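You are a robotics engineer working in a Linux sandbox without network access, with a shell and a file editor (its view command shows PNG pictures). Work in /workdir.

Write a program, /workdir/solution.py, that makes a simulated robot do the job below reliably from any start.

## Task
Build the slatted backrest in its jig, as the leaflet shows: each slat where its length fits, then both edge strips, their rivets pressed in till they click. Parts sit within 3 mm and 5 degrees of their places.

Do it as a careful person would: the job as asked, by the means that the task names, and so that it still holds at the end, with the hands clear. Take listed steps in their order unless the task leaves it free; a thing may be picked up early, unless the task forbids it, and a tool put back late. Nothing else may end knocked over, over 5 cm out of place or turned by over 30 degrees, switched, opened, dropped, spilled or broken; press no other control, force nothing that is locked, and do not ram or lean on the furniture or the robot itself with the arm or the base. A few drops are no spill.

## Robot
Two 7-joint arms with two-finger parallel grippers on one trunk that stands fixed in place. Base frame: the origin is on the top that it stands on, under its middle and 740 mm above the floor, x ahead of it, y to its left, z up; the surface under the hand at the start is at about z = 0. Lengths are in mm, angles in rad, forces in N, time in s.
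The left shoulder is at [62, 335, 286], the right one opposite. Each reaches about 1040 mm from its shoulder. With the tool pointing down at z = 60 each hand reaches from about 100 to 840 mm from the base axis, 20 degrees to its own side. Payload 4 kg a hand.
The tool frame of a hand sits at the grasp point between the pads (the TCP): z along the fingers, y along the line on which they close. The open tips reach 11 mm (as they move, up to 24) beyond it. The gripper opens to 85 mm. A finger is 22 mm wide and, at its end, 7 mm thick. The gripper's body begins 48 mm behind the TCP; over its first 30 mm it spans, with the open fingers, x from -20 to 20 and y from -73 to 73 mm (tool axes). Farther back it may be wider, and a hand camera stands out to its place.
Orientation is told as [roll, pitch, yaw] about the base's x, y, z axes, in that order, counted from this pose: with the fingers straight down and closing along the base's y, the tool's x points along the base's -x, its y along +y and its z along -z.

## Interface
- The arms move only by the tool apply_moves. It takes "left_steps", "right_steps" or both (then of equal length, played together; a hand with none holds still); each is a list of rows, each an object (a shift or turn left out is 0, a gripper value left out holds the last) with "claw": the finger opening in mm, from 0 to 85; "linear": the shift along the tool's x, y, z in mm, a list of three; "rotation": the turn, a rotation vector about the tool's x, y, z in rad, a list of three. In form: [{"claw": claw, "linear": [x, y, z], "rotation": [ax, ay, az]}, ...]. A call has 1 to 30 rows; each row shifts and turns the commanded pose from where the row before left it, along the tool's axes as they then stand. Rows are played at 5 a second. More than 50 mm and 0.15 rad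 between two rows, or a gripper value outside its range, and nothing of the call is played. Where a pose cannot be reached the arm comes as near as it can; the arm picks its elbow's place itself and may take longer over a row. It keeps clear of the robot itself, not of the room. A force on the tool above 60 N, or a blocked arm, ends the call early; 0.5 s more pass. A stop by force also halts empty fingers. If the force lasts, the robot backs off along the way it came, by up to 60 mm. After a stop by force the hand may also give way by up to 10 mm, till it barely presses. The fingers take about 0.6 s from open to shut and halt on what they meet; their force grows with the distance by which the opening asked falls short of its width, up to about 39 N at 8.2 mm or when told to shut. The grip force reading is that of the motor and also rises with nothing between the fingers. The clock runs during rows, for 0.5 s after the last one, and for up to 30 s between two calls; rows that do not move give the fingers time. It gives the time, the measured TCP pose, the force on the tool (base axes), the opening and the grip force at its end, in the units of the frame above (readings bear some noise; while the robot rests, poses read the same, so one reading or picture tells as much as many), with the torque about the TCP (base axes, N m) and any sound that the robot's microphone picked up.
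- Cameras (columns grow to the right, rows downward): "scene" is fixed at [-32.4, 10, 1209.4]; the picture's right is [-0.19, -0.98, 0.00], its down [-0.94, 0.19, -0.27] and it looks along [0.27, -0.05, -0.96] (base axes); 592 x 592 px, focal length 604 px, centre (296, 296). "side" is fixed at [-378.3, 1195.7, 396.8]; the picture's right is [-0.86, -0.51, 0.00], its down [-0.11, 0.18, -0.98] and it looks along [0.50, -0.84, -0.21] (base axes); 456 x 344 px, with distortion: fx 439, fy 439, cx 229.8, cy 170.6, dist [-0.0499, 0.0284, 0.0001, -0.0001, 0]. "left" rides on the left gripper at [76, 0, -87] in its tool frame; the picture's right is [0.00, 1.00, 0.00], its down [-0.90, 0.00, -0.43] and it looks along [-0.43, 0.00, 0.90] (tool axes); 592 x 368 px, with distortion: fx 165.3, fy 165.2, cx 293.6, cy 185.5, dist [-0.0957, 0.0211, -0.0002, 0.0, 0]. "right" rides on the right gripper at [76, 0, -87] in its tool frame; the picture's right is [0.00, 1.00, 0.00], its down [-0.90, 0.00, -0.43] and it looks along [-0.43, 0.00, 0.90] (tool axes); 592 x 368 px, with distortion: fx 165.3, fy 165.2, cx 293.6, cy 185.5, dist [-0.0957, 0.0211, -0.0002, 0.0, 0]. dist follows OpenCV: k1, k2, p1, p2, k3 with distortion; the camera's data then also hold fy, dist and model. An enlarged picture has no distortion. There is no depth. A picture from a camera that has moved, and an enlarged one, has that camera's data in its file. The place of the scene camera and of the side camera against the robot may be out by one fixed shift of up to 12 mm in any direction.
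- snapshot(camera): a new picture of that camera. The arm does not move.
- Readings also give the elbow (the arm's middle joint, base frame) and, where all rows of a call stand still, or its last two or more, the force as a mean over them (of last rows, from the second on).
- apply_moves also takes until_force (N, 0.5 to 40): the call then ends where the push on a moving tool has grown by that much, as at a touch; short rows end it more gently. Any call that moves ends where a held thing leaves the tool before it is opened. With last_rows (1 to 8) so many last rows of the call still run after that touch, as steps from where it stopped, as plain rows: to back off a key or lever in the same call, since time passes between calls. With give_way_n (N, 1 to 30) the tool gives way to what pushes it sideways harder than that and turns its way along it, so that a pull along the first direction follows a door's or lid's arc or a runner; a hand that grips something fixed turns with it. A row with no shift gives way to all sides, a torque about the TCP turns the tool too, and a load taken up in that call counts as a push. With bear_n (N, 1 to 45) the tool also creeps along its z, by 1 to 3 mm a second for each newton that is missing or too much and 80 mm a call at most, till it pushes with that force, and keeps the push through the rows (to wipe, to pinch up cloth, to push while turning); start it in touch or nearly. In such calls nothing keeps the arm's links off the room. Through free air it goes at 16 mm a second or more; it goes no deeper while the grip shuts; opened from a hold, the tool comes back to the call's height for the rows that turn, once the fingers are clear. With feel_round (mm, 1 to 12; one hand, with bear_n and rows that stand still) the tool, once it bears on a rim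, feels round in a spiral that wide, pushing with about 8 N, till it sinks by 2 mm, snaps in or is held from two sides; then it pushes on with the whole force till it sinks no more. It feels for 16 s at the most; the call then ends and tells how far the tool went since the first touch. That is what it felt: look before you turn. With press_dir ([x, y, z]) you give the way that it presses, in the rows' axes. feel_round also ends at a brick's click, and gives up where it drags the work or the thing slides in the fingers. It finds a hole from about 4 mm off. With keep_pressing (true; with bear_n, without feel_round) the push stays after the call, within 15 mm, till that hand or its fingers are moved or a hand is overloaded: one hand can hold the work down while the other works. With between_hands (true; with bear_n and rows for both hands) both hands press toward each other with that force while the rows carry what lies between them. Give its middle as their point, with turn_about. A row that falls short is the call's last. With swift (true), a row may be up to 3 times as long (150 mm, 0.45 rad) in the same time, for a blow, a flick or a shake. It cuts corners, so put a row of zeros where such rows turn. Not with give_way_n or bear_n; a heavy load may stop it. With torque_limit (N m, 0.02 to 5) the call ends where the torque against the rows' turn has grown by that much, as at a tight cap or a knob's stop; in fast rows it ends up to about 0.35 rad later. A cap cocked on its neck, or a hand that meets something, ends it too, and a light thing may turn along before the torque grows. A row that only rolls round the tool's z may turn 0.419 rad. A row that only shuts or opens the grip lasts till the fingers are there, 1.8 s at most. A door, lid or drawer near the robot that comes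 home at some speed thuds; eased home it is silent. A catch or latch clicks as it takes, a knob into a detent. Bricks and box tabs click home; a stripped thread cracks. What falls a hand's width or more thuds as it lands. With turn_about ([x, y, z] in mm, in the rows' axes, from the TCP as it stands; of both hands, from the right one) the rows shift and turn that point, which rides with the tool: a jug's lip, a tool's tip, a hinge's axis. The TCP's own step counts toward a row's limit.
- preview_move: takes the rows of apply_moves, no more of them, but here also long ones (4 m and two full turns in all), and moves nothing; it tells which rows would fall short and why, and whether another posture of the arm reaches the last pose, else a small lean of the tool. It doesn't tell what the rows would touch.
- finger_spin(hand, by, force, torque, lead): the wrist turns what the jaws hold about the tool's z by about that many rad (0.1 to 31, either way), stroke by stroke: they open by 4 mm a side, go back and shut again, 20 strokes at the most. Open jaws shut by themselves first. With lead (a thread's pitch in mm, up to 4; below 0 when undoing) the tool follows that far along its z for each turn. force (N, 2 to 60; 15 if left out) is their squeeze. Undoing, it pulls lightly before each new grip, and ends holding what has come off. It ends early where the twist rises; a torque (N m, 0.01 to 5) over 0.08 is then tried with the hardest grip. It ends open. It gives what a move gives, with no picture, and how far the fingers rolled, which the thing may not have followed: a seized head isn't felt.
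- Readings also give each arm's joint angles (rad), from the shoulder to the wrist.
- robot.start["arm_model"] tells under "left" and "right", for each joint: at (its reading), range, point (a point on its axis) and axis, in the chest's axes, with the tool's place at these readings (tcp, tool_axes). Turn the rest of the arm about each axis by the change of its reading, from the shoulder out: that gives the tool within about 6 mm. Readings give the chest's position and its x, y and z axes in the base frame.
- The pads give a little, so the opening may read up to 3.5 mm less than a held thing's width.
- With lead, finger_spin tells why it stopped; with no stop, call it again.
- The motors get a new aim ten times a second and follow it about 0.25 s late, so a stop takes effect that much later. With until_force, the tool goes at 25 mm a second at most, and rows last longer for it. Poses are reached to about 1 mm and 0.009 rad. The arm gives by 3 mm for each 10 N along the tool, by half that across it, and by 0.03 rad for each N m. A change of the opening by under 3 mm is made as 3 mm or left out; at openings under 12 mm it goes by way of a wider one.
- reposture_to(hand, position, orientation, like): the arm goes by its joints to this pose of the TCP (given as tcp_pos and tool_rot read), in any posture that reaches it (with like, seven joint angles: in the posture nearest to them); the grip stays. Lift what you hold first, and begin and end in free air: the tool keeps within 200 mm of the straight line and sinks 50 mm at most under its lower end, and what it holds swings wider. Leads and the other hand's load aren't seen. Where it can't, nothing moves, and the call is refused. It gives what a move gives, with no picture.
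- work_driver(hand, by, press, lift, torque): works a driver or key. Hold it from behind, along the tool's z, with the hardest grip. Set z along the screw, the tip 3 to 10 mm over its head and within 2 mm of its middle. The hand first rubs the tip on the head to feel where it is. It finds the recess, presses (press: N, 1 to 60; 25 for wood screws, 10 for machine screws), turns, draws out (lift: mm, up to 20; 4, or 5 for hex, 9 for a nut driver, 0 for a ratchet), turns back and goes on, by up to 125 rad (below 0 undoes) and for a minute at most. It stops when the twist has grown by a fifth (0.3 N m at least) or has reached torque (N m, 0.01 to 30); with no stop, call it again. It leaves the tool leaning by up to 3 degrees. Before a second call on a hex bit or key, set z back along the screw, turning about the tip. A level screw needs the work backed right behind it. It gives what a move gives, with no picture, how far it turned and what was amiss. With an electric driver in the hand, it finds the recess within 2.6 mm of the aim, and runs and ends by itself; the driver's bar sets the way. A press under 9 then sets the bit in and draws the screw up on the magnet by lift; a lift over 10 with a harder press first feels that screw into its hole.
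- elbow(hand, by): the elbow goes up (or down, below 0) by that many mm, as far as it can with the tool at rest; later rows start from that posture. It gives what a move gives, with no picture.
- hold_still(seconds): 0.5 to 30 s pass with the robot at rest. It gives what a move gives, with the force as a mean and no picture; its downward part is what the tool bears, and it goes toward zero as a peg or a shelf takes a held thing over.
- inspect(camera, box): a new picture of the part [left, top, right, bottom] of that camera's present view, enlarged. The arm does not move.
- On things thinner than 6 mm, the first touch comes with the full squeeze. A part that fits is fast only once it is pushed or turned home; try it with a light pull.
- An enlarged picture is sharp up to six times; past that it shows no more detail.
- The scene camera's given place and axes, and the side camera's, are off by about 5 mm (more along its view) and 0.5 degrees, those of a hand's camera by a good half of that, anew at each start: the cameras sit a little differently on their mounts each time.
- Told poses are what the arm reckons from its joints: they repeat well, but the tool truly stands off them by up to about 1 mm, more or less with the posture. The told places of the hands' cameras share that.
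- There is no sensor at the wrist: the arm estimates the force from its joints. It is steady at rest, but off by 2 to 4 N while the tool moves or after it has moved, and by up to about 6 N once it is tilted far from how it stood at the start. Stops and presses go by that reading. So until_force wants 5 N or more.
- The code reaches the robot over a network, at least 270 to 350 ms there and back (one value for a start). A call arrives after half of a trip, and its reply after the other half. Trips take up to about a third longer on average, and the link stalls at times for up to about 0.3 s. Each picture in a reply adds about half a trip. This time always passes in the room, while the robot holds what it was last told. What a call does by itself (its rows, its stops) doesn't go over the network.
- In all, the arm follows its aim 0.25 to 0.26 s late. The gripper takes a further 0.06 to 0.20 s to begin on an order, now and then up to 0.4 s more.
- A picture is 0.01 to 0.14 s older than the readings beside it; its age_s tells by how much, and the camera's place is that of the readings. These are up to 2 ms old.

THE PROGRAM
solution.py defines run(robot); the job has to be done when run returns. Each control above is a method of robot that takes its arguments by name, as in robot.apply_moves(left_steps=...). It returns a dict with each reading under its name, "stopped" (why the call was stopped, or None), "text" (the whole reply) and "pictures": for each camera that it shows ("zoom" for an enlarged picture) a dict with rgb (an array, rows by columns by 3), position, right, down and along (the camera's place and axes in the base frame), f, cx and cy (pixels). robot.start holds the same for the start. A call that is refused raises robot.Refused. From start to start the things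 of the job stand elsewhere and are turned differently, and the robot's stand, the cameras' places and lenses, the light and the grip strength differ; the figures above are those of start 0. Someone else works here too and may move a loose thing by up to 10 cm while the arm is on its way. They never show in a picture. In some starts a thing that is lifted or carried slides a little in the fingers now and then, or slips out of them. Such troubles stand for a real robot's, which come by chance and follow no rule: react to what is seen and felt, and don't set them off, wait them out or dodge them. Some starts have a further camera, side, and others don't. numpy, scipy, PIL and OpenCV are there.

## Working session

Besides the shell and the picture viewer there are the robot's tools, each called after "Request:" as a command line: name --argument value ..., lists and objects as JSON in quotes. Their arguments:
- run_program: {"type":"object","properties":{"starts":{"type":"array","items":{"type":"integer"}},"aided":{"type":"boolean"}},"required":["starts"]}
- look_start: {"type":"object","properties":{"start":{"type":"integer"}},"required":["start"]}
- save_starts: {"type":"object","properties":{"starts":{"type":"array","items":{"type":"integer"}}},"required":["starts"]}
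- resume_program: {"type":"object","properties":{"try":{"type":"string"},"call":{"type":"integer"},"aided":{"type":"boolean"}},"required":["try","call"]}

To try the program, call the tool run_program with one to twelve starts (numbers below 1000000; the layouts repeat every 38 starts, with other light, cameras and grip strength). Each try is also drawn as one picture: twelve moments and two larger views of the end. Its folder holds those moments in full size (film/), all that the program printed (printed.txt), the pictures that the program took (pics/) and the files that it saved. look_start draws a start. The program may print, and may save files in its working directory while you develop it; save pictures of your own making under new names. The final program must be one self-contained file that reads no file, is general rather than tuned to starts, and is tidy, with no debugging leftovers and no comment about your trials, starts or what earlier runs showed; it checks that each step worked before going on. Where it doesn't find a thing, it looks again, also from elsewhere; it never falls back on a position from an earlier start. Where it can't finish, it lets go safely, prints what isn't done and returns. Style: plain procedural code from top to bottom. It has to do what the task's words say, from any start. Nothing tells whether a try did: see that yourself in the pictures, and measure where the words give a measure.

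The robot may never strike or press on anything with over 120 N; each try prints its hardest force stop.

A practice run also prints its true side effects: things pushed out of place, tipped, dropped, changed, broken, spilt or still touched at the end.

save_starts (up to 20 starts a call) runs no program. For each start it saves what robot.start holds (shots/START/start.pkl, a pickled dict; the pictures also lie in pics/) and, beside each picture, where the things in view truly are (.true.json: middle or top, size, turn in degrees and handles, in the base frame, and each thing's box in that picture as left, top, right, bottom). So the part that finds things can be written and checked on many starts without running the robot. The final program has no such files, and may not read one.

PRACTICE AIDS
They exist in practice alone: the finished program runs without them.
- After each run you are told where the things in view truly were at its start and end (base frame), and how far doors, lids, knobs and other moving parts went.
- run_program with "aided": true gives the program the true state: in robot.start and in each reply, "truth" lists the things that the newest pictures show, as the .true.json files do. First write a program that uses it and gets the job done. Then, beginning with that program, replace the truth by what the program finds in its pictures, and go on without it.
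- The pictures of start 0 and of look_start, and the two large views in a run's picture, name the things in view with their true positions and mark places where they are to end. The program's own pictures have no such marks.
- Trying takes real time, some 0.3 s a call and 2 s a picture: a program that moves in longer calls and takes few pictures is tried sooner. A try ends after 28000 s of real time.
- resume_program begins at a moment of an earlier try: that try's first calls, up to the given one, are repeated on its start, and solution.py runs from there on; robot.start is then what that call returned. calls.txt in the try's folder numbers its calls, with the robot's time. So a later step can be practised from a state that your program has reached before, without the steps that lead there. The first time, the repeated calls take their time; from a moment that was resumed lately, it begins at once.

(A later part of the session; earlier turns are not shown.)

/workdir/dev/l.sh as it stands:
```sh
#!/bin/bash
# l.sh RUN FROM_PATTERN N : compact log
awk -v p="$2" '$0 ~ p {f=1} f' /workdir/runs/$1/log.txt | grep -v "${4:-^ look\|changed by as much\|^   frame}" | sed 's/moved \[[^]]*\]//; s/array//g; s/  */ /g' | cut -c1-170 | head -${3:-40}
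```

Request:
run_program --starts '[114,115,117,119,121,122,123,124,127,130,141,149]'

```text
start 114: the program ran to its end; ended at 1541 s after 754 calls; force stops 0; side effects: br rivet1 is still touched; picture: runs/047_start114/film.png
truly, at the start (base frame, mm): back slat middle [370.0, 209.0, 14.0], turned 0.0 degrees; back slat middle [363.0, 254.0, 14.0], turned -3.0 degrees; back slat middle [362.0, 321.0, 14.0], turned 2.0 degrees; back slat middle [356.0, 360.0, 14.0], turned 0.0 degrees; back slat middle [356.0, -290.0, 14.0], turned 0.0 degrees; back slat middle [339.0, -340.0, 14.0], turned -3.0 degrees; back slat middle [331.0, -401.0, 14.0], turned 0.0 degrees; edge strip middle [419.0, 425.0, 4.0], turned -78.0 degrees; edge strip middle [423.0, -502.0, 4.0], turned 121.0 degrees; push rivet middle [161.0, -254.0, 8.0], turned 143.0 degrees; push rivet middle [261.0, -265.0, 6.0], turned 45.0 degrees; push rivet middle [313.0, -213.0, 6.0], turned -47.0 degrees; push rivet middle [217.0, -235.0, 6.0], turned 130.0 degrees; leaflet middle [668.0, 67.0, 133.0], turned -90.0 degrees; backrest frame middle [361.0, -15.0, 19.0], turned -90.0 degrees
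truly, at the end (base frame, mm): back slat middle [362.0, -15.0, 30.0], turned 90.0 degrees; back slat middle [278.0, -15.0, 30.0], turned -90.0 degrees; back slat middle [417.0, -15.0, 30.0], turned 90.0 degrees; back slat middle [333.0, -15.0, 30.0], turned -90.0 degrees; back slat middle [445.0, -15.0, 30.0], turned 90.0 degrees; back slat middle [306.0, -15.0, 30.0], turned -90.0 degrees; back slat middle [390.0, -15.0, 30.0], turned -90.0 degrees; edge strip middle [362.0, -139.0, 28.0], turned -80.0 degrees; edge strip middle [361.0, 110.0, 28.0], turned 81.0 degrees; push rivet middle [472.0, 92.0, 30.0], turned -68.0 degrees; push rivet middle [219.0, 501.0, 329.0], turned -152.0 degrees; push rivet middle [473.0, -120.0, 30.0], turned -166.0 degrees; push rivet middle [251.0, -159.0, 30.0], turned 105.0 degrees; arm pad middle [326.0, 520.0, 14.0], turned -90.0 degrees; trigger spring middle [236.0, 645.0, 10.0], turned -90.0 degrees; arm column middle [366.0, 685.0, 42.0], turned -90.0 degrees
truly, parts that move: way bar (green end pushed in: it drives in; red: o slides from -5 (shut) to 5 (open) mm: 5 at the start, 5 to 5 on the way, 5 at the end
The backrest is not finished (). Not done: rivet 1, rivet 2, rivet 3, rivet 4.
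events slat 2: slipped; slat 2: does not lie where it was seen; rivet 3: slipped; rivet 3: turned in the fingers; rivet 4: does not lie where it was seen; rivet 4: does not lie where it was seen; rivet 4: does not lie where it was seen; rivet 4: does not lie where it was seen; rivet 4: does not lie where it was seen; rivet 4: does not lie where it was seen; rivet 4: does not lie where it was seen clicks 0 1567 s real 138 cpu

start 115: the program ran to its end; ended at 1117 s after 658 calls; force stops 0; side effects: none; picture: runs/047_start115/film.png
truly, at the start (base frame, mm): back slat middle [344.0, 120.0, 14.0], turned -6.0 degrees; back slat middle [399.0, 171.0, 14.0], turned 0.0 degrees; back slat middle [341.0, 214.0, 14.0], turned 0.0 degrees; back slat middle [353.0, 264.0, 14.0], turned -2.0 degrees; back slat middle [361.0, -663.0, 14.0], turned 9.0 degrees; back slat middle [239.0, -406.0, 14.0], turned -10.0 degrees; back slat middle [318.0, -490.0, 14.0], turned -7.0 degrees; edge strip middle [377.0, 340.0, 4.0], turned 101.0 degrees; edge strip middle [376.0, -561.0, 4.0], turned -90.0 degrees; push rivet middle [412.0, -364.0, 8.0], turned -93.0 degrees; push rivet middle [149.0, -136.0, 8.0], turned -129.0 degrees; push rivet middle [146.0, -230.0, 8.0], turned 151.0 degrees; push rivet middle [185.0, -313.0, 8.0], turned -148.0 degrees; leaflet middle [655.0, -111.0, 133.0], turned -90.0 degrees; backrest frame middle [361.0, -115.0, 19.0], turned -90.0 degrees
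truly, at the end (base frame, mm): back slat middle [362.0, -116.0, 30.0], turned -90.0 degrees; back slat middle [278.0, -116.0, 30.0], turned -90.0 degrees; back slat middle [418.0, -116.0, 30.0], turned 90.0 degrees; back slat middle [334.0, -116.0, 30.0], turned -90.0 degrees; back slat middle [446.0, -116.0, 30.0], turned 90.0 degrees; back slat middle [306.0, -116.0, 30.0], turned 90.0 degrees; back slat middle [390.0, -116.0, 30.0], turned -90.0 degrees; edge strip middle [362.0, 9.0, 28.0], turned 80.0 degrees; edge strip middle [362.0, -241.0, 28.0], turned -80.0 degrees; push rivet middle [473.0, -222.0, 28.0], turned -23.0 degrees; push rivet middle [251.0, 28.0, 28.0], turned -135.0 degrees; push rivet middle [473.0, -10.0, 28.0], turned -85.0 degrees; push rivet middle [251.0, -260.0, 28.0], turned 65.0 degrees; arm pad middle [326.0, 420.0, 14.0], turned -90.0 degrees; cross screwdriver middle [500.0, 527.0, 101.0], turned -90.0 degrees; electric cross screwdriver middle [500.0, 612.0, 159.0], turned -90.0 degrees
The backrest is built.
events strip 1: does not lie in its seat clicks 4 1347 s real 68 cpu

start 117: the program ran to its end; ended at 2250 s after 1192 calls; force stops 0; side effects: none; picture: runs/047_start117/film.png
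truly, at the start (base frame, mm): back slat middle [356.0, 210.0, 14.0], turned 0.0 degrees; back slat middle [323.0, 247.0, 14.0], turned 0.0 degrees; back slat middle [310.0, 299.0, 14.0], turned 7.0 degrees; back slat middle [409.0, 360.0, 14.0], turned -3.0 degrees; back slat middle [369.0, -288.0, 14.0], turned 3.0 degrees; back slat middle [300.0, -340.0, 14.0], turned -175.0 degrees; back slat middle [357.0, -402.0, 14.0], turned 2.0 degrees; edge strip middle [398.0, 439.0, 4.0], turned -97.0 degrees; edge strip middle [490.0, -471.0, 4.0], turned 85.0 degrees; push rivet middle [234.0, -537.0, 8.0], turned 143.0 degrees; push rivet middle [124.0, -170.0, 8.0], turned -136.0 degrees; push rivet middle [154.0, -224.0, 8.0], turned -163.0 degrees; push rivet middle [461.0, -214.0, 8.0], turned -53.0 degrees; leaflet middle [662.0, 16.0, 133.0], turned -91.0 degrees; backrest frame middle [361.0, -15.0, 19.0], turned -90.0 degrees
truly, at the end (base frame, mm): back slat middle [362.0, -16.0, 30.0], turned 90.0 degrees; back slat middle [278.0, -16.0, 30.0], turned 90.0 degrees; back slat middle [418.0, -16.0, 30.0], turned -90.0 degrees; back slat middle [334.0, -16.0, 30.0], turned -90.0 degrees; back slat middle [446.0, -15.0, 30.0], turned 90.0 degrees; back slat middle [306.0, -15.0, 30.0], turned -90.0 degrees; back slat middle [390.0, -15.0, 30.0], turned 90.0 degrees; edge strip middle [362.0, 109.0, 28.0], turned -100.0 degrees; edge strip middle [362.0, -141.0, 28.0], turned 100.0 degrees; push rivet middle [473.0, -122.0, 28.0], turned 81.0 degrees; push rivet middle [473.0, 91.0, 28.0], turned 91.0 degrees; push rivet middle [251.0, -159.0, 28.0], turned 89.0 degrees; push rivet middle [251.0, 128.0, 28.0], turned -140.0 degrees; arm pad middle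 [326.0, 520.0, 14.0], turned -90.0 degrees; cross screwdriver middle [500.0, 627.0, 101.0], turned -90.0 degrees; pad plate middle [356.0, 605.0, 6.0], turned -90.0 degrees
The backrest is built.
events slat 2: slipped; slat 2: slipped; slat 2: does not lie where it was seen; slat 4: slipped; slat 5: does not go into its seat; slat 6: does not go into its seat; strip 1: does not lie in its seat; strip 2: slipped; rivet 1: does not lie where it was seen; rivet 2: does not lie where it was seen clicks 4 2466 s real 215 cpu

start 119: the program ran to its end; ended at 1297 s after 727 calls; force stops 0; side effects: none; picture: runs/047_start119/film.png
truly, at the start (base frame, mm): back slat middle [318.0, 213.0, 14.0], turned 5.0 degrees; back slat middle [342.0, 266.0, 14.0], turned 2.0 degrees; back slat middle [356.0, 310.0, 14.0], turned 0.0 degrees; back slat middle [387.0, 356.0, 14.0], turned 3.0 degrees; back slat middle [273.0, -289.0, 14.0], turned -8.0 degrees; back slat middle [358.0, -341.0, 14.0], turned 0.0 degrees; back slat middle [281.0, -391.0, 14.0], turned -1.0 degrees; edge strip middle [421.0, 452.0, 4.0], turned -92.0 degrees; edge strip middle [341.0, -440.0, 4.0], turned -90.0 degrees; push rivet middle [240.0, -522.0, 8.0], turned -122.0 degrees; push rivet middle [502.0, -289.0, 8.0], turned -122.0 degrees; push rivet middle [481.0, -491.0, 8.0], turned 28.0 degrees; push rivet middle [493.0, -243.0, 8.0], turned -67.0 degrees; leaflet middle [629.0, -54.0, 133.0], turned -90.0 degrees; backrest frame middle [361.0, -15.0, 19.0], turned -90.0 degrees
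truly, at the end (base frame, mm): back slat middle [362.0, -16.0, 30.0], turned 90.0 degrees; back slat middle [278.0, -16.0, 30.0], turned -90.0 degrees; back slat middle [418.0, -16.0, 30.0], turned 90.0 degrees; back slat middle [334.0, -16.0, 30.0], turned 90.0 degrees; back slat middle [445.0, -16.0, 30.0], turned -90.0 degrees; back slat middle [306.0, -16.0, 30.0], turned 90.0 degrees; back slat middle [390.0, -16.0, 30.0], turned -90.0 degrees; edge strip middle [362.0, 109.0, 28.0], turned -100.0 degrees; edge strip middle [362.0, -141.0, 28.0], turned -80.0 degrees; push rivet middle [251.0, 128.0, 28.0], turned -128.0 degrees; push rivet middle [473.0, -122.0, 28.0], turned 56.0 degrees; push rivet middle [473.0, 90.0, 28.0], turned -69.0 degrees; push rivet middle [251.0, -160.0, 28.0], turned -170.0 degrees; arm pad middle [326.0, 520.0, 14.0], turned -90.0 degrees; cross screwdriver middle [500.0, 627.0, 101.0], turned -90.0 degrees; pad plate middle [356.0, 605.0, 6.0], turned -90.0 degrees
The backrest is built.
events slat 5: slipped; strip 2: slipped; rivet 1: slipped; rivet 3: slipped clicks 4 1677 s real 81 cpu

start 121: the program ran to its end; ended at 1205 s after 689 calls; force stops 0; side effects: none; picture: runs/047_start121/film.png
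truly, at the start (base frame, mm): back slat middle [208.0, 200.0, 14.0], turned -169.0 degrees; back slat middle [394.0, 264.0, 14.0], turned 0.0 degrees; back slat middle [380.0, 315.0, 14.0], turned 1.0 degrees; back slat middle [384.0, 367.0, 14.0], turned 4.0 degrees; back slat middle [393.0, -286.0, 14.0], turned -2.0 degrees; back slat middle [368.0, -334.0, 14.0], turned 3.0 degrees; back slat middle [396.0, -393.0, 14.0], turned 6.0 degrees; edge strip middle [345.0, 442.0, 4.0], turned 85.0 degrees; edge strip middle [282.0, -549.0, 4.0], turned 105.0 degrees; push rivet middle [132.0, -152.0, 8.0], turned 137.0 degrees; push rivet middle [87.0, -154.0, 8.0], turned 114.0 degrees; push rivet middle [160.0, -79.0, 8.0], turned -131.0 degrees; push rivet middle [143.0, -221.0, 8.0], turned -14.0 degrees; leaflet middle [645.0, -42.0, 133.0], turned -95.0 degrees; backrest frame middle [361.0, -15.0, 19.0], turned -90.0 degrees
truly, at the end (base frame, mm): back slat middle [362.0, -16.0, 30.0], turned -90.0 degrees; back slat middle [278.0, -16.0, 30.0], turned -90.0 degrees; back slat middle [418.0, -15.0, 30.0], turned 90.0 degrees; back slat middle [334.0, -15.0, 30.0], turned 90.0 degrees; back slat middle [446.0, -16.0, 30.0], turned -90.0 degrees; back slat middle [306.0, -16.0, 30.0], turned 90.0 degrees; back slat middle [390.0, -15.0, 30.0], turned 90.0 degrees; edge strip middle [362.0, 109.0, 28.0], turned -100.0 degrees; edge strip middle [362.0, -141.0, 28.0], turned 100.0 degrees; push rivet middle [473.0, 90.0, 28.0], turned -47.0 degrees; push rivet middle [251.0, 128.0, 28.0], turned 170.0 degrees; push rivet middle [473.0, -122.0, 28.0], turned 63.0 degrees; push rivet middle [251.0, -159.0, 28.0], turned 155.0 degrees; arm pad middle [326.0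, 520.0, 14.0], turned -90.0 degrees; cross screwdriver middle [500.0, 627.0, 101.0], turned -90.0 degrees; pad plate middle [356.0, 605.0, 6.0], turned -90.0 degrees
The backrest is built.
events  clicks 4 1414 s real 73 cpu

start 122: the program ran to its end; ended at 1263 s after 732 calls; force stops 0; side effects: none; picture: runs/047_start122/film.png
truly, at the start (base frame, mm): back slat middle [387.0, 202.0, 14.0], turned 4.0 degrees; back slat middle [294.0, 260.0, 14.0], turned -5.0 degrees; back slat middle [296.0, 311.0, 14.0], turned 1.0 degrees; back slat middle [303.0, 355.0, 14.0], turned 1.0 degrees; back slat middle [320.0, -287.0, 14.0], turned 2.0 degrees; back slat middle [426.0, -338.0, 14.0], turned 1.0 degrees; back slat middle [373.0, -388.0, 14.0], turned 4.0 degrees; edge strip middle [366.0, 412.0, 4.0], turned -94.0 degrees; edge strip middle [349.0, -437.0, 4.0], turned -91.0 degrees; push rivet middle [436.0, -492.0, 8.0], turned 31.0 degrees; push rivet middle [156.0, -125.0, 8.0], turned -163.0 degrees; push rivet middle [253.0, -216.0, 8.0], turned -97.0 degrees; push rivet middle [356.0, -559.0, 8.0], turned -26.0 degrees; leaflet middle [665.0, -79.0, 133.0], turned -90.0 degrees; backrest frame middle [361.0, -15.0, 19.0], turned -90.0 degrees
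truly, at the end (base frame, mm): back slat middle [362.0, -15.0, 30.0], turned 90.0 degrees; back slat middle [277.0, -15.0, 30.0], turned -90.0 degrees; back slat middle [417.0, -15.0, 30.0], turned 90.0 degrees; back slat middle [334.0, -16.0, 30.0], turned 90.0 degrees; back slat middle [445.0, -16.0, 30.0], turned 90.0 degrees; back slat middle [306.0, -15.0, 30.0], turned 90.0 degrees; back slat middle [390.0, -16.0, 30.0], turned 90.0 degrees; edge strip middle [362.0, 109.0, 28.0], turned -100.0 degrees; edge strip middle [362.0, -141.0, 28.0], turned -80.0 degrees; push rivet middle [473.0, 90.0, 28.0], turned 34.0 degrees; push rivet middle [250.0, -159.0, 28.0], turned 110.0 degrees; push rivet middle [472.0, -122.0, 28.0], turned 109.0 degrees; push rivet middle [251.0, 128.0, 28.0], turned 112.0 degrees; arm pad middle [326.0, 520.0, 14.0], turned -90.0 degrees; cross screwdriver middle [500.0, 627.0, 101.0], turned -90.0 degrees; pad plate middle [356.0, 605.0, 6.0], turned -90.0 degrees
The backrest is built.
events rivet 4: slipped; rivet 4: slipped clicks 4 1543 s real 77 cpu

start 123: the program ran to its end; ended at 1864 s after 997 calls; force stops 0; side effects: br rivet1 is still touched; picture: runs/047_start123/film.png
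truly, at the start (base frame, mm): back slat middle [173.0, 197.0, 14.0], turned 2.0 degrees; back slat middle [372.0, 262.0, 14.0], turned 5.0 degrees; back slat middle [408.0, 327.0, 14.0], turned 3.0 degrees; back slat middle [363.0, 372.0, 14.0], turned 0.0 degrees; back slat middle [356.0, -290.0, 14.0], turned 0.0 degrees; back slat middle [402.0, -337.0, 14.0], turned 0.0 degrees; back slat middle [398.0, -386.0, 14.0], turned -3.0 degrees; edge strip middle [395.0, 421.0, 4.0], turned -89.0 degrees; edge strip middle [338.0, -475.0, 4.0], turned -90.0 degrees; push rivet middle [319.0, -527.0, 8.0], turned -107.0 degrees; push rivet middle [351.0, -268.0, 8.0], turned -107.0 degrees; push rivet middle [282.0, -204.0, 10.0], turned -92.0 degrees; push rivet middle [516.0, -248.0, 8.0], turned -100.0 degrees; backrest frame middle [361.0, -15.0, 19.0], turned -90.0 degrees; leaflet middle [664.0, -81.0, 133.0], turned -91.0 degrees
truly, at the end (base frame, mm): back slat middle [362.0, -15.0, 30.0], turned 90.0 degrees; back slat middle [278.0, -15.0, 30.0], turned 90.0 degrees; back slat middle [418.0, -15.0, 30.0], turned 90.0 degrees; back slat middle [334.0, -16.0, 30.0], turned 90.0 degrees; back slat middle [446.0, -16.0, 30.0], turned 90.0 degrees; back slat middle [306.0, -15.0, 30.0], turned -90.0 degrees; back slat middle [390.0, -15.0, 30.0], turned -90.0 degrees; edge strip middle [362.0, 110.0, 28.0], turned -99.0 degrees; edge strip middle [361.0, -140.0, 28.0], turned -80.0 degrees; push rivet middle [251.0, -159.0, 30.0], turned -5.0 degrees; push rivet middle [322.0, 328.0, 374.0], turned 153.0 degrees; push rivet middle [473.0, 91.0, 30.0], turned -85.0 degrees; push rivet middle [473.0, -122.0, 30.0], turned 69.0 degrees; arm pad middle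 [326.0, 520.0, 14.0], turned -90.0 degrees; cross screwdriver middle [500.0, 628.0, 101.0], turned -90.0 degrees; pad plate middle [356.0, 605.0, 6.0], turned -90.0 degrees
The backrest is not finished (). Not done: rivet 1, rivet 2, rivet 3, rivet 4.
events slat 3: does not lie where it was seen; slat 5: slipped; slat 7: does not go into its seat; rivet 2: slipped; rivet 2: slipped; rivet 4: slipped; rivet 4: turned in the fingers; rivet 4: does not lie where it was seen; rivet 4: is nowhere to be seen; rivet 4: does not lie where it was seen; rivet 4: does not lie where it was seen; rivet 4: does not lie where it was seen clicks 0 1883 s real 143 cpu

start 124: the program ran to its end; ended at 1107 s after 638 calls; force stops 0; side effects: none; picture: runs/047_start124/film.png
truly, at the start (base frame, mm): back slat middle [356.0, 210.0, 14.0], turned 0.0 degrees; back slat middle [356.0, 256.0, 14.0], turned 1.0 degrees; back slat middle [358.0, 309.0, 14.0], turned -2.0 degrees; back slat middle [457.0, 372.0, 14.0], turned -9.0 degrees; back slat middle [367.0, -287.0, 14.0], turned 3.0 degrees; back slat middle [375.0, -335.0, 14.0], turned 0.0 degrees; back slat middle [375.0, -386.0, 14.0], turned -174.0 degrees; edge strip middle [234.0, 454.0, 4.0], turned -93.0 degrees; edge strip middle [252.0, -438.0, 4.0], turned -90.0 degrees; push rivet middle [198.0, -242.0, 8.0], turned -137.0 degrees; push rivet middle [414.0, -510.0, 8.0], turned -67.0 degrees; push rivet middle [118.0, -63.0, 8.0], turned -172.0 degrees; push rivet middle [196.0, -8.0, 8.0], turned -41.0 degrees; leaflet middle [641.0, 70.0, 133.0], turned -88.0 degrees; backrest frame middle [361.0, -15.0, 19.0], turned -90.0 degrees
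truly, at the end (base frame, mm): back slat middle [362.0, -15.0, 30.0], turned -90.0 degrees; back slat middle [277.0, -15.0, 30.0], turned -90.0 degrees; back slat middle [418.0, -15.0, 30.0], turned -90.0 degrees; back slat middle [334.0, -15.0, 30.0], turned -90.0 degrees; back slat middle [446.0, -15.0, 30.0], turned 90.0 degrees; back slat middle [306.0, -15.0, 30.0], turned 90.0 degrees; back slat middle [390.0, -15.0, 30.0], turned -90.0 degrees; edge strip middle [362.0, 110.0, 28.0], turned -100.0 degrees; edge strip middle [362.0, -140.0, 28.0], turned -80.0 degrees; push rivet middle [473.0, -121.0, 28.0], turned -25.0 degrees; push rivet middle [251.0, 129.0, 28.0], turned -128.0 degrees; push rivet middle [473.0, 91.0, 28.0], turned -87.0 degrees; push rivet middle [251.0, -159.0, 28.0], turned 143.0 degrees; arm pad middle [326.0, 520.0, 14.0], turned -90.0 degrees; cross screwdriver middle [500.0, 627.0, 101.0], turned -90.0 degrees; pad plate middle [356.0, 605.0, 6.0], turned -90.0 degrees
The backrest is built.
events slat 1: does not lie where it was seen clicks 4 1326 s real 81 cpu

start 127: the program ran to its end; ended at 1168 s after 662 calls; force stops 0; side effects: none; picture: runs/047_start127/film.png
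truly, at the start (base frame, mm): back slat middle [291.0, 116.0, 14.0], turned 4.0 degrees; back slat middle [356.0, 160.0, 14.0], turned 0.0 degrees; back slat middle [348.0, 207.0, 14.0], turned -3.0 degrees; back slat middle [407.0, 256.0, 14.0], turned 2.0 degrees; back slat middle [289.0, -400.0, 14.0], turned 177.0 degrees; back slat middle [384.0, -448.0, 14.0], turned -2.0 degrees; back slat middle [309.0, -496.0, 14.0], turned 3.0 degrees; edge strip middle [301.0, 326.0, 4.0], turned -93.0 degrees; edge strip middle [341.0, -540.0, 4.0], turned -90.0 degrees; push rivet middle [194.0, -235.0, 12.0], turned 179.0 degrees; push rivet middle [314.0, -653.0, 8.0], turned 146.0 degrees; push rivet middle [305.0, -580.0, 8.0], turned -15.0 degrees; push rivet middle [448.0, -392.0, 8.0], turned -91.0 degrees; backrest frame middle [361.0, -115.0, 19.0], turned -90.0 degrees; leaflet middle [664.0, -75.0, 133.0], turned -88.0 degrees
truly, at the end (base frame, mm): back slat middle [362.0, -115.0, 30.0], turned -90.0 degrees; back slat middle [278.0, -116.0, 30.0], turned -90.0 degrees; back slat middle [418.0, -115.0, 30.0], turned -90.0 degrees; back slat middle [334.0, -116.0, 30.0], turned -90.0 degrees; back slat middle [446.0, -115.0, 30.0], turned 90.0 degrees; back slat middle [306.0, -116.0, 30.0], turned -90.0 degrees; back slat middle [390.0, -115.0, 30.0], turned 90.0 degrees; edge strip middle [362.0, 10.0, 28.0], turned 81.0 degrees; edge strip middle [362.0, -240.0, 28.0], turned -80.0 degrees; push rivet middle [251.0, -259.0, 28.0], turned -113.0 degrees; push rivet middle [250.0, 28.0, 28.0], turned -125.0 degrees; push rivet middle [472.0, -9.0, 28.0], turned 84.0 degrees; push rivet middle [473.0, -221.0, 28.0], turned 72.0 degrees; arm pad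 middle [326.0, 420.0, 14.0], turned -90.0 degrees; cross screwdriver middle [500.0, 527.0, 101.0], turned -90.0 degrees; electric cross screwdriver middle [500.0, 612.0, 159.0], turned -90.0 degrees
truly, parts that move: way bar (green end pushed in: it drives in; red: o slides from -5 (shut) to 5 (open) mm: 5 at the start, 5 to 5 on the way, 5 at the end
The backrest is built.
events slat 3: slipped; rivet 1: does not lie where it was seen; rivet 1: does not lie where it was seen; rivet 2: does not lie where it was seen clicks 4 1362 s real 69 cpu

start 130: the program ran to its end; ended at 1277 s after 679 calls; force stops 0; side effects: none; picture: runs/047_start130/film.png
truly, at the start (base frame, mm): back slat middle [367.0, 208.0, 14.0], turned 1.0 degrees; back slat middle [356.0, 260.0, 14.0], turned 0.0 degrees; back slat middle [286.0, 307.0, 14.0], turned 1.0 degrees; back slat middle [126.0, 78.0, 14.0], turned -99.0 degrees; back slat middle [370.0, -289.0, 14.0], turned 3.0 degrees; back slat middle [371.0, -333.0, 14.0], turned 1.0 degrees; back slat middle [346.0, -380.0, 14.0], turned 0.0 degrees; edge strip middle [279.0, 405.0, 4.0], turned 67.0 degrees; edge strip middle [331.0, -444.0, 4.0], turned -87.0 degrees; push rivet middle [147.0, -170.0, 8.0], turned -154.0 degrees; push rivet middle [93.0, -98.0, 8.0], turned -18.0 degrees; push rivet middle [254.0, -204.0, 10.0], turned -100.0 degrees; push rivet middle [171.0, -397.0, 8.0], turned -133.0 degrees; leaflet middle [641.0, 22.0, 133.0], turned -85.0 degrees; backrest frame middle [361.0, -15.0, 19.0], turned -90.0 degrees
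truly, at the end (base frame, mm): back slat middle [362.0, -15.0, 30.0], turned 90.0 degrees; back slat middle [278.0, -15.0, 30.0], turned -90.0 degrees; back slat middle [418.0, -15.0, 30.0], turned 90.0 degrees; back slat middle [334.0, -14.0, 30.0], turned -90.0 degrees; back slat middle [446.0, -14.0, 30.0], turned 90.0 degrees; back slat middle [306.0, -15.0, 30.0], turned 90.0 degrees; back slat middle [390.0, -15.0, 30.0], turned -90.0 degrees; edge strip middle [362.0, 110.0, 28.0], turned 80.0 degrees; edge strip middle [362.0, -140.0, 28.0], turned -80.0 degrees; push rivet middle [250.0, -158.0, 28.0], turned 156.0 degrees; push rivet middle [473.0, 91.0, 28.0], turned 97.0 degrees; push rivet middle [473.0, -121.0, 28.0], turned -60.0 degrees; push rivet middle [251.0, 129.0, 28.0], turned -142.0 degrees; arm pad middle [326.0, 520.0, 14.0], turned -90.0 degrees; cross screwdriver middle [500.0, 627.0, 101.0], turned -90.0 degrees; pad plate middle [356.0, 605.0, 6.0], turned -90.0 degrees
The backrest is built.
events slat 7: does not lie where it was seen; strip 2: does not lie in its seat; rivet 3: slipped clicks 4 1472 s real 88 cpu

start 141: the program ran to its end; ended at 1414 s after 774 calls; force stops 0; side effects: none; picture: runs/047_start141/film.png
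truly, at the start (base frame, mm): back slat middle [306.0, -240.0, 14.0], turned 0.0 degrees; back slat middle [291.0, -199.0, 14.0], turned -178.0 degrees; back slat middle [316.0, -147.0, 14.0], turned -2.0 degrees; back slat middle [291.0, 8.0, 14.0], turned 3.0 degrees; back slat middle [44.0, -708.0, 14.0], turned -176.0 degrees; back slat middle [295.0, -803.0, 14.0], turned 1.0 degrees; back slat middle [197.0, -868.0, 14.0], turned 0.0 degrees; edge strip middle [186.0, -69.0, 4.0], turned -81.0 degrees; edge strip middle [391.0, -943.0, 4.0], turned -106.0 degrees; push rivet middle [136.0, -609.0, 8.0], turned -141.0 degrees; push rivet middle [266.0, -765.0, 8.0], turned -61.0 degrees; push rivet middle [8.0, -565.0, 8.0], turned 87.0 degrees; push rivet middle [350.0, -750.0, 8.0], turned 6.0 degrees; cross screwdriver middle [450.0, 177.0, 101.0], turned -90.0 degrees; electric cross screwdriver middle [450.0, 262.0, 159.0], turned -90.0 degrees; arm pad middle [276.0, 70.0, 14.0], turned -90.0 degrees
truly, at the end (base frame, mm): back slat middle [312.0, -465.0, 30.0], turned -90.0 degrees; back slat middle [227.0, -464.0, 30.0], turned 90.0 degrees; back slat middle [367.0, -464.0, 30.0], turned -90.0 degrees; back slat middle [284.0, -464.0, 30.0], turned -90.0 degrees; back slat middle [395.0, -464.0, 30.0], turned -90.0 degrees; back slat middle [256.0, -465.0, 30.0], turned -90.0 degrees; back slat middle [340.0, -465.0, 30.0], turned 90.0 degrees; edge strip middle [311.0, -340.0, 28.0], turned -99.0 degrees; edge strip middle [312.0, -590.0, 28.0], turned 100.0 degrees; push rivet middle [201.0, -609.0, 28.0], turned -44.0 degrees; push rivet middle [200.0, -321.0, 28.0], turned 47.0 degrees; push rivet middle [422.0, -358.0, 28.0], turned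 -93.0 degrees; push rivet middle [423.0, -571.0, 28.0], turned -71.0 degrees; arm column middle [316.0, 605.0, 42.0], turned 90.0 degrees; pad screw middle [181.0, 474.0, 19.0], turned -90.0 degrees; pad screw middle [181.0, 438.0, 19.0], turned -90.0 degrees
truly, parts that move: way bar (green end pushed in: it drives in; red: o slides from -5 (shut) to 5 (open) mm: 5 at the start, 5 to 5 on the way, 5 at the end
The backrest is built.
events slat 2: slipped; slat 2: the fingers found nothing; slat 6: slipped; slat 6: the fingers found nothing; slat 7: slipped; rivet 1: the rivet does not stand in its; rivet 2: slipped; rivet 2: slipped clicks 4 1595 s real 131 cpu

start 149: the program ran to its end; ended at 2017 s after 1015 calls; force stops 0; side effects: none; picture: runs/047_start149/film.png
truly, at the start (base frame, mm): back slat middle [145.0, 63.0, 14.0], turned 78.0 degrees; back slat middle [310.0, 240.0, 14.0], turned 2.0 degrees; back slat middle [378.0, 301.0, 14.0], turned 3.0 degrees; back slat middle [450.0, 347.0, 14.0], turned 1.0 degrees; back slat middle [335.0, -290.0, 14.0], turned 3.0 degrees; back slat middle [338.0, -348.0, 14.0], turned 0.0 degrees; back slat middle [396.0, -399.0, 14.0], turned -3.0 degrees; edge strip middle [279.0, 407.0, 4.0], turned -85.0 degrees; edge strip middle [322.0, -450.0, 4.0], turned -90.0 degrees; push rivet middle [497.0, -215.0, 12.0], turned -99.0 degrees; push rivet middle [457.0, -529.0, 8.0], turned -1.0 degrees; push rivet middle [163.0, -129.0, 8.0], turned 172.0 degrees; push rivet middle [84.0, -219.0, 8.0], turned -163.0 degrees; leaflet middle [630.0, 30.0, 133.0], turned -90.0 degrees; backrest frame middle [361.0, -15.0, 19.0], turned -90.0 degrees
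truly, at the end (base frame, mm): back slat middle [362.0, -14.0, 30.0], turned 90.0 degrees; back slat middle [278.0, -14.0, 30.0], turned 90.0 degrees; back slat middle [418.0, -15.0, 30.0], turned 90.0 degrees; back slat middle [334.0, -14.0, 30.0], turned 90.0 degrees; back slat middle [446.0, -15.0, 30.0], turned -90.0 degrees; back slat middle [306.0, -14.0, 30.0], turned -90.0 degrees; back slat middle [390.0, -15.0, 30.0], turned -90.0 degrees; edge strip middle [361.0, 111.0, 28.0], turned -100.0 degrees; edge strip middle [362.0, -140.0, 28.0], turned -80.0 degrees; push rivet middle [793.0, -396.0, 2.0], turned 21.0 degrees; push rivet middle [473.0, 91.0, 30.0], turned -82.0 degrees; push rivet middle [473.0, -121.0, 30.0], turned 78.0 degrees; push rivet middle [251.0, -159.0, 30.0], turned 107.0 degrees; cross screwdriver middle [500.0, 627.0, 101.0], turned -90.0 degrees; electric cross screwdriver middle [500.0, 712.0, 159.0], turned -90.0 degrees; way bar (green end pushed in: it drives in; red: o middle [496.0, 712.0, 108.0], slid to 5.0 (shut -5.0, open 5.0)
truly, parts that move: way bar (green end pushed in: it drives in; red: o slides from -5 (shut) to 5 (open) mm: 5 at the start, 5 to 5 on the way, 5 at the end
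The backrest is not finished (). Not done: rivet 1, rivet 2, rivet 3, rivet 4.
events slat 1: slipped; slat 1: slipped; slat 1: it is another slat; strip 2: slipped; rivet 1: does not lie where it was seen; rivet 4: does not lie where it was seen; rivet 4: is nowhere to be seen; rivet 4: is nowhere to be seen; rivet 4: is nowhere to be seen; rivet 4: is nowhere to be seen; rivet 4: is nowhere to be seen; rivet 4: is nowhere to be seen clicks 0 1989 s real 202 cpu
```

```bash
cd /workdir; dev/l.sh 047_start114 '== rivet 3' 60 'changed by as much\|^   frame\|^  part\|^  plan'; echo; echo ------; awk '/== rivet 4/{f=1} f' runs/047_start123/log.txt | grep -v 'changed by as much\|^   frame\|^  part\|^  plan' | sed 's/moved \[[^]]*\]//; s/array//g; s/  */ /g' | cut -c1-170 | head -60
```

```text
== rivet 3 pic 168 call 570 t 1110.3
 look left pic 168 [395. 363.7 109. -22.49 -0.11 180. ] [ 0.11 0.38 -0. 2.15 -0. 0.61 0.5 ] cpu 0.3 t 1116.6
 look left pic 169 [ 334.5 303.8 109.2 -22.49 -0.17 -179.89] [-0.07 0.28 -0.02 2.33 0.01 0.52 0.29] cpu 0.2 t 1119.0
examined rivet [465.72 328.13 8.3 88.08 17.12 1.65] 1.00/1.00 cpu 1.2
 fit rivet pics [170] [463.2 327.33 7.85 88.18 17.65 1.68] 1.00/1.00
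took rivet right cost 0.9/1.1 [465.26 314.15 25.18 88.08 -44.88 180. ] open 26 width 14.4 38.5 t 1145.5
 reply 1150.5 ['stopped (right hand): the held thing left the tool; the commanded pose is now the measured one']
!! travel Setback: the part slipped out of the fingers pic 171 t 1150.5
!!!! rivet 3 the part slipped out of the fingers pic 171 t 1150.5
== rivet 3 pic 171 call 589 t 1150.5
 look left pic 171 [400.8 314.1 312.8 -22.72 0.29 180. ] [-0.01 0.09 -0.04 1.74 0.01 1.31 0.35] cpu 0.4 t 1157.7
 look left pic 172 [ 522. 413.2 312.7 0.09 0.23 -179.89] [ 0.17 0.39 0.01 1.35 -0. 1.41 0.18] cpu 0.2 t 1160.5
 look left pic 173 [411.6 339.1 109.4 -44.9 0. 179.77] [ 0.04 0.41 -0.01 2.1 -0. 0.64 0.82] cpu 0.2 t 1164.7
 look left pic 174 [472.7 399.6 109.4 -44.78 0. 179.6 ] [ 0.18 0.52 -0. 1.89 -0.01 0.74 0.96] cpu 0.2 t 1167.0
examined rivet [467.53 284.37 5.7 -22.44 -89.66 22.44] 0.98/1.00 cpu 1.0
 fit rivet pics [175] [ 467.88 284.33 6.29 111.58 -89.66 -111.58] 1.00/1.00
took rivet left cost 1.4/1.4 [467.53 284.37 25.98 -22.44 0. 180. ] open 26 width 14.8 38.4 t 1184.4
!! travel Setback: the part turned in the fingers pic 176 t 1194.0
!! set_down Setback: the part turned in the fingers pic 176 t 1194.0
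!!!! rivet 3 the part turned in the fingers pic 176 t 1194.0
!! travel Setback: the part slipped out of the fingers pic 176 t 1213.3
!! set_down Setback: the part slipped out of the fingers pic 176 t 1213.3
== rivet 3 pic 176 call 611 t 1213.3
 look left pic 176 [ 539.5 309.1 313.5 -135.19 0. -179.77] [-0.04 0.41 0. 1.31 -0. 1.41 2.32] cpu 0.2 t 1216.5
 look left pic 177 [ 540. 128.6 313.1 -135.08 0. 179.83] [-0.38 0.52 -0.04 1.14 0.02 1.48 1.95] cpu 0.2 t 1219.3
 look left pic 178 [ 554.4 431.9 109.8 -112.62 -0.17 -179.89] [ 0.21 0.67 0. 1.58 -0.01 0.89 2.18] cpu 0.2 t 1224.2
 look left pic 179 [ 493.5 492.2 109.8 -112.62 0. -180. ] [ 0.35 0.59 0.02 1.74 -0.01 0.81 2.34] cpu 0.2 t 1226.4
examined rivet [523.09 356.19 8.31 59.65 17.91 -0.11] 1.00/1.00 cpu 1.0
 fit rivet pics [180] [520.36 355.92 8.98 59.89 18.32 -0.03] 1.00/1.00
took rivet right cost 1.0/1.5 [516.59 345.1 25.95 59.65 -36.09 180. ] open 26 width 14.4 38.7 t 1252.1
 fit rivet pics [181] [472.16 89.05 59.57 27.63 87.92 102.44] 1.00/1.00
 fit strip pics [181] [360.67 109.01 23.59 -9.61 0.01 -0.02] 0.98/1.00
 fit rivet pics [182] [465.11 88.47 64.78 89.98 89.85 164.65] 1.00/1.00
 fit strip pics [182] [360.49 109.09 23.59 -9.59 0.04 -0.04] 0.99/1.00
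 touch True [468.1 78.8 69.4] [-0.5 -0.3 1.3]
 fit rivet pics [183] [464.6 88.76 51.68 57.07 89.75 131.72] 1.00/1.00
 fit strip pics [183] [360.82 109.55 23.59 -9.53 0.01 -0.03] 0.98/1.00
 touch False [475.9 78.5 57.3] [0.9 0.2 0.5]
 fit rivet pics [184] [471.83 90.85 36.13 105.81 86.18 105.81] 0.91/1.00
 fit rivet pics [184] [471.9 90.6 38.1 -65.05 86.25 -65.05] 0.70/1.00
 fit rivet pics [184] [472.02 90.43 42.52 72.55 88.72 72.55] 0.55/1.00
== rivet 4 pic 185 call 646 t 1277.6
 look right pic 185 [ 329.5 -453.9 340.2 -90.1 0. -180. ] [-0.36 -0.03 -0.07 1.78 -0. 1.39 1.14] cpu 0.2 t 1282.2
 look right pic 186 [ 330. -262.3 339.9 -89.99 -0.11 180. ] [ 0.18 -0.07 0.06 1.82 0. 1.39 1.81] cpu 0.2 t 1286.0
 look right pic 187 [330.2 -71.4 339.7 -89.99 -0.17 180. ] [ 0.76 0.15 0.01 1.58 -0. 1.41 2.33] cpu 0.2 t 1289.4
 look left pic 188 [ 329.9 117.8 339.5 -89.82 -0.11 -179.89] [-0.57 0.08 -0.1 1.67 0.01 1.39 0.89] cpu 0.4 t 1303.5
 look left pic 189 [ 329.8 310.2 340. -90.1 0. -179.89] [-0.1 -0.09 0.03 1.84 0. 1.39 1.5 ] cpu 0.2 t 1307.1
 look left pic 190 [ 330.1 500.6 340.5 -90.1 0. -179.89] [ 0.19 0.01 0.39 1.74 -0.01 1.39 2.15] cpu 0.2 t 1310.8
 look right pic 191 [ 219.4 -454.3 292.7 -90.22 0. -180. ] [-0.62 -0.24 -0.03 2.11 -0.01 1.27 0.92] cpu 0.2 t 1315.7
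 look right pic 192 [ 219.7 -262.9 293.3 -90.1 -0.11 -179.94] [ 0.39 -0.31 0. 2.15 -0. 1.3 1.97] cpu 0.2 t 1320.6
 look right pic 193 [ 220. -71.8 292.7 -89.99 -0.17 -179.94] [ 0.88 0.02 0.14 1.89 -0.01 1.24 2.59] cpu 0.2 t 1324.2
 look left pic 194 [219.8 118.8 292.9 -89.99 -0.11 179.89] [-0.86 -0.07 -0.04 1.98 -0.01 1.24 0.66] cpu 0.4 t 1339.1
 look left pic 195 [ 219.8 309.5 292.9 -89.87 0.11 -179.83] [-0.15 -0.35 0.02 2.17 0.01 1.31 1.44] cpu 0.2 t 1343.2
 look left pic 196 [220.5 500.6 292.4 -89.99 0.11 179.89] [ 0.84 -0.15 -0.02 2.05 0. 1.25 2.39] cpu 0.2 t 1347.9
 look right pic 197 [ 369.5 -117.9 149.2 45.01 0.11 179.89] [ 0.59 0.37 0.01 1.98 -0.01 0.8 -0.18] cpu 0.2 t 1351.9
 look right pic 198 [369.7 -32.4 149.1 45.01 0.11 179.89] [ 0.78 0.47 -0.02 1.8 0.01 0.87 -0.03] cpu 0.2 t 1354.1
!! examine Setback: the part does not lie where it was seen pic 199 t 1354.1
!!!! rivet 4 the part does not lie where it was seen pic 199 t 1354.1
== rivet 4 pic 199 call 676 t 1354.1
 look right pic 199 [ 398.7 -117.2 149. 44.9 0. -179.89] [ 0.57 0.41 -0.02 1.9 0.01 0.83 -0.24] cpu 0.2 t 1357.5

------
== rivet 4 pic 229 call 750 t 1222.4
 look right pic 229 [ 413.9 212.1 109.9 22.44 0. -179.89] [ 0.99 0.98 -0.01 0.92 0.01 1.24 0.59] cpu 0.2 t 1226.7
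 look right pic 230 [ 473.9 150.9 109.4 22.44 0.11 -179.89] [ 0.86 0.95 -0. 0.99 0.01 1.21 0.46] cpu 0.2 t 1228.8
examined rivet [ 485.73 237.86 5.7 124.3 -89.45 -124.3 ] 0.98/1.00 cpu 1.0
 fit rivet pics [231] [ 484.07 240.41 5.64 -144.41 -89.9 144.41] 0.99/1.00
took rivet left cost 1.0/1.0 [ 485.71 237.91 24.25 -145.7 0. -180. ] open 26 width 14.8 38.1 t 1253.9
set down left cost 9.5/10.4 [495. 240. 24.32 90. -51.57 180. ] open 0 [495.38 254.72 13.26 -89.05 -38.49 -34.82] cpu 3.1 t 1282.0
== rivet 4 pic 232 call 772 t 1282.0
 look left pic 232 [ 524.5 179.2 120.4 112.51 -0.11 -179.89] [-0.31 0.62 -0.01 1.63 0.01 0.89 -2.28] cpu 0.2 t 1286.3
 look left pic 233 [ 585.3 239.7 120.4 112.39 0. -179.77] [-0.17 0.71 0.01 1.46 -0.01 0.98 -2.13] cpu 0.2 t 1288.5
examined rivet [491.96 245.05 7.9 -78.92 -2.99 0.79] 1.00/1.00 cpu 1.0
 fit rivet pics [234] [491.39 244.1 8.73 -79.02 -3.18 0.8 ] 1.00/1.00
took rivet left cost 1.0/1.0 [491.86 245.59 26.69 -78.92 0. 180. ] open 26 width 14.8 37.8 t 1308.7
 reply 1316.6 ['stopped (left hand): the held thing left the tool; the commanded pose is now the measured one']
!! travel Setback: the part slipped out of the fingers pic 235 t 1316.6
!! set_down Setback: the part slipped out of the fingers pic 235 t 1316.6
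!!!! rivet 4 the part slipped out of the fingers pic 235 t 1316.6
== rivet 4 pic 235 call 785 t 1316.6
 look left pic 235 [ 396.8 263.4 312.7 22.38 -0.17 -179.89] [-0.23 0.09 0.04 1.74 -0. 1.3 -0.58] cpu 0.2 t 1319.6
 look left pic 236 [ 391.7 112.6 312.8 -0.09 0.23 -179.94] [-0.57 0.22 -0.01 1.59 0. 1.34 -0.58] cpu 0.2 t 1322.4
 look left pic 237 [ 412.5 238.2 109.3 44.9 0. -179.89] [-0.27 0.43 0.02 2.06 -0.01 0.65 -1.02] cpu 0.2 t 1326.2
 look left pic 238 [ 396.2 176.6 109.7 22.72 -0.11 -179.89] [-0.43 0.43 0. 2.05 0. 0.66 -0.83] cpu 0.2 t 1328.5
examined rivet [468.31 290.69 5.7 20.25 -89.54 -20.25] 0.98/1.00 cpu 1.0
 fit rivet pics [239] [468.75 291.11 5.73 -2.29 -89.68 2.28] 0.96/1.00
took rivet left cost 1.0/1.0 [468.37 290.69 24.25 90.11 0. 180. ] open 26 width 14.8 38.0 t 1344.5
!! travel Setback: the part turned in the fingers pic 240 t 1358.2
!! set_down Setback: the part turned in the fingers pic 240 t 1358.2
!!!! rivet 4 the part turned in the fingers pic 240 t 1358.2
 refused reposture_to it found no way there; nothing moved
set down left cost 10.9/11.7 [555. 240. 23.02 60. -57.3 180. ] open 0 [ 562.89 253.78 13.14 -119.52 -32.63 89.8 ] cpu 4.4 t 1387.0
== rivet 4 pic 240 call 810 t 1387.0
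 look left pic 240 [560.1 173. 119.6 90.1 -0.17 179.89] [-0.29 0.69 -0.02 1.5 0.02 0.95 -1.89] cpu 0.2 t 1392.5
 look left pic 241 [ 620.5 233.4 119.3 89.99 -0.11 -179.89] [-0.16 0.78 -0.01 1.31 0.01 1.05 -1.75] cpu 0.2 t 1394.7
!! examine Setback: the part does not lie where it was seen pic 242 t 1394.7
!!!! rivet 4 the part does not lie where it was seen pic 242 t 1394.7
== rivet 4 pic 242 call 815 t 1394.7
 look left pic 242 [530.5 177.9 313.2 67.41 -0.17 180. ] [-0.32 0.45 0.02 1.26 -0. 1.44 -1.48] cpu 0.2 t 1398.5
 look left pic 243 [432.9 300.2 313.1 89.93 0. 179.71] [-0.12 0.16 0.05 1.66 -0.01 1.31 -1.64] cpu 0.2 t 1401.3
 look right pic 244 [ 330.1 -458.6 339.7 -90.1 0.06 179.89] [-0.27 -0.03 -0.18 1.78 -0. 1.39 1.13] cpu 0.2 t 1406.4
 look right pic 245 [ 329.8 -266.1 340.1 -89.99 0.06 -180. ] [ 0.18 -0.07 0.04 1.82 0. 1.39 1.79] cpu 0.2 t 1410.0
 look right pic 246 [ 329.9 -74. 339.7 -89.99 0.06 -180. ] [ 0.74 0.15 0.01 1.59 -0. 1.4 2.33] cpu 0.2 t 1413.4
 look left pic 247 [330.2 -35. 339.8 89.93 0.11 179.89] [-0.93 0.34 0.01 1.33 -0. 1.46 -2.5 ] cpu 0.4 t 1425.5
 look left pic 248 [330. 158.1 340.2 89.99 0.29 179.94] [-0.67 0.02 0.11 1.73 -0.01 1.39 -2.12] cpu 0.2 t 1428.3
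 look left pic 249 [330. 349.5 339.9 89.87 0.23 180. ] [ 0.05 -0.09 0.03 1.84 -0. 1.39 -1.49] cpu 0.2 t 1431.9
 look right pic 250 [ 219.6 -457.8 292.9 -89.99 -0.11 180. ] [-0.7 -0.23 0.01 2.1 0. 1.27 0.89] cpu 0.2 t 1436.5
 look right pic 251 [ 219.9 -266.2 293.1 -89.87 0. -179.89] [ 0.38 -0.32 -0. 2.15 -0. 1.3 1.94] cpu 0.2 t 1441.3
 look right pic 252 [ 219.4 -73.6 293. -89.87 -0.11 -179.89] [ 0.93 0.02 0.08 1.89 -0. 1.23 2.58] cpu 0.2 t 1444.9
 look left pic 253 [ 220.1 117.6 293.3 -90.27 -0.11 -179.89] [-0.87 -0.07 -0.05 1.98 -0. 1.24 0.66] cpu 0.4 t 1461.5
 look left pic 254 [ 220.1 310. 293. -90.22 -0.17 -179.89] [-0.15 -0.35 0.02 2.17 0.01 1.31 1.45] cpu 0.2 t 1465.5
 look left pic 255 [ 219.5 501.7 292.6 -90.22 -0.17 -179.89] [ 0.84 -0.15 -0.01 2.04 -0.01 1.25 2.41] cpu 0.2 t 1470.0
 look right pic 256 [ 439.9 -457.7 340. -89.82 0.23 180. ] [-0.28 0.21 -0.07 1.51 0.02 1.42 1.22] cpu 0.2 t 1475.7
 look right pic 257 [ 439.4 -265.8 339.7 -89.82 -0.11 -179.89] [ 0.15 0.18 0.02 1.55 -0. 1.41 1.74] cpu 0.2 t 1478.9
 look right pic 258 [ 439.9 -73.9 340. -89.82 0. -179.89] [ 0.59 0.35 -0.01 1.32 0. 1.47 2.15] cpu 0.2 t 1482.0
 look left pic 259 [ 440.5 117.5 340.2 -90.22 0. -179.89] [-0.5 0.3 -0.01 1.4 0. 1.45 1.07] cpu 0.4 t 1496.2
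 look left pic 260 [ 440. 309.9 340. -90.22 -0.17 -179.89] [-0.07 0.17 0.02 1.57 -0.01 1.4 1.53] cpu 0.2 t 1499.3
 look left pic 261 [ 440. 502.5 339.5 -90.22 -0.17 -179.89] [ 0.43 0.26 0.01 1.46 -0.01 1.43 2.01] cpu 0.2 t 1502.4
!!!! rivet 4 the part is nowhere to be seen pic 262 t 1502.4
== rivet 4 pic 262 call 859 t 1502.4
 look right pic 262 [ 330.2 -458.5 340.1 -89.82 0.11 180. ] [-0.26 -0.03 -0.18 1.78 -0. 1.39 1.12] cpu 0.2 t 1508.0
 look right pic 263 [ 329.7 -265.8 339.8 -89.99 0. 180. ] [ 0.18 -0.08 0.04 1.83 0. 1.39 1.79] cpu 0.2 t 1511.7
```

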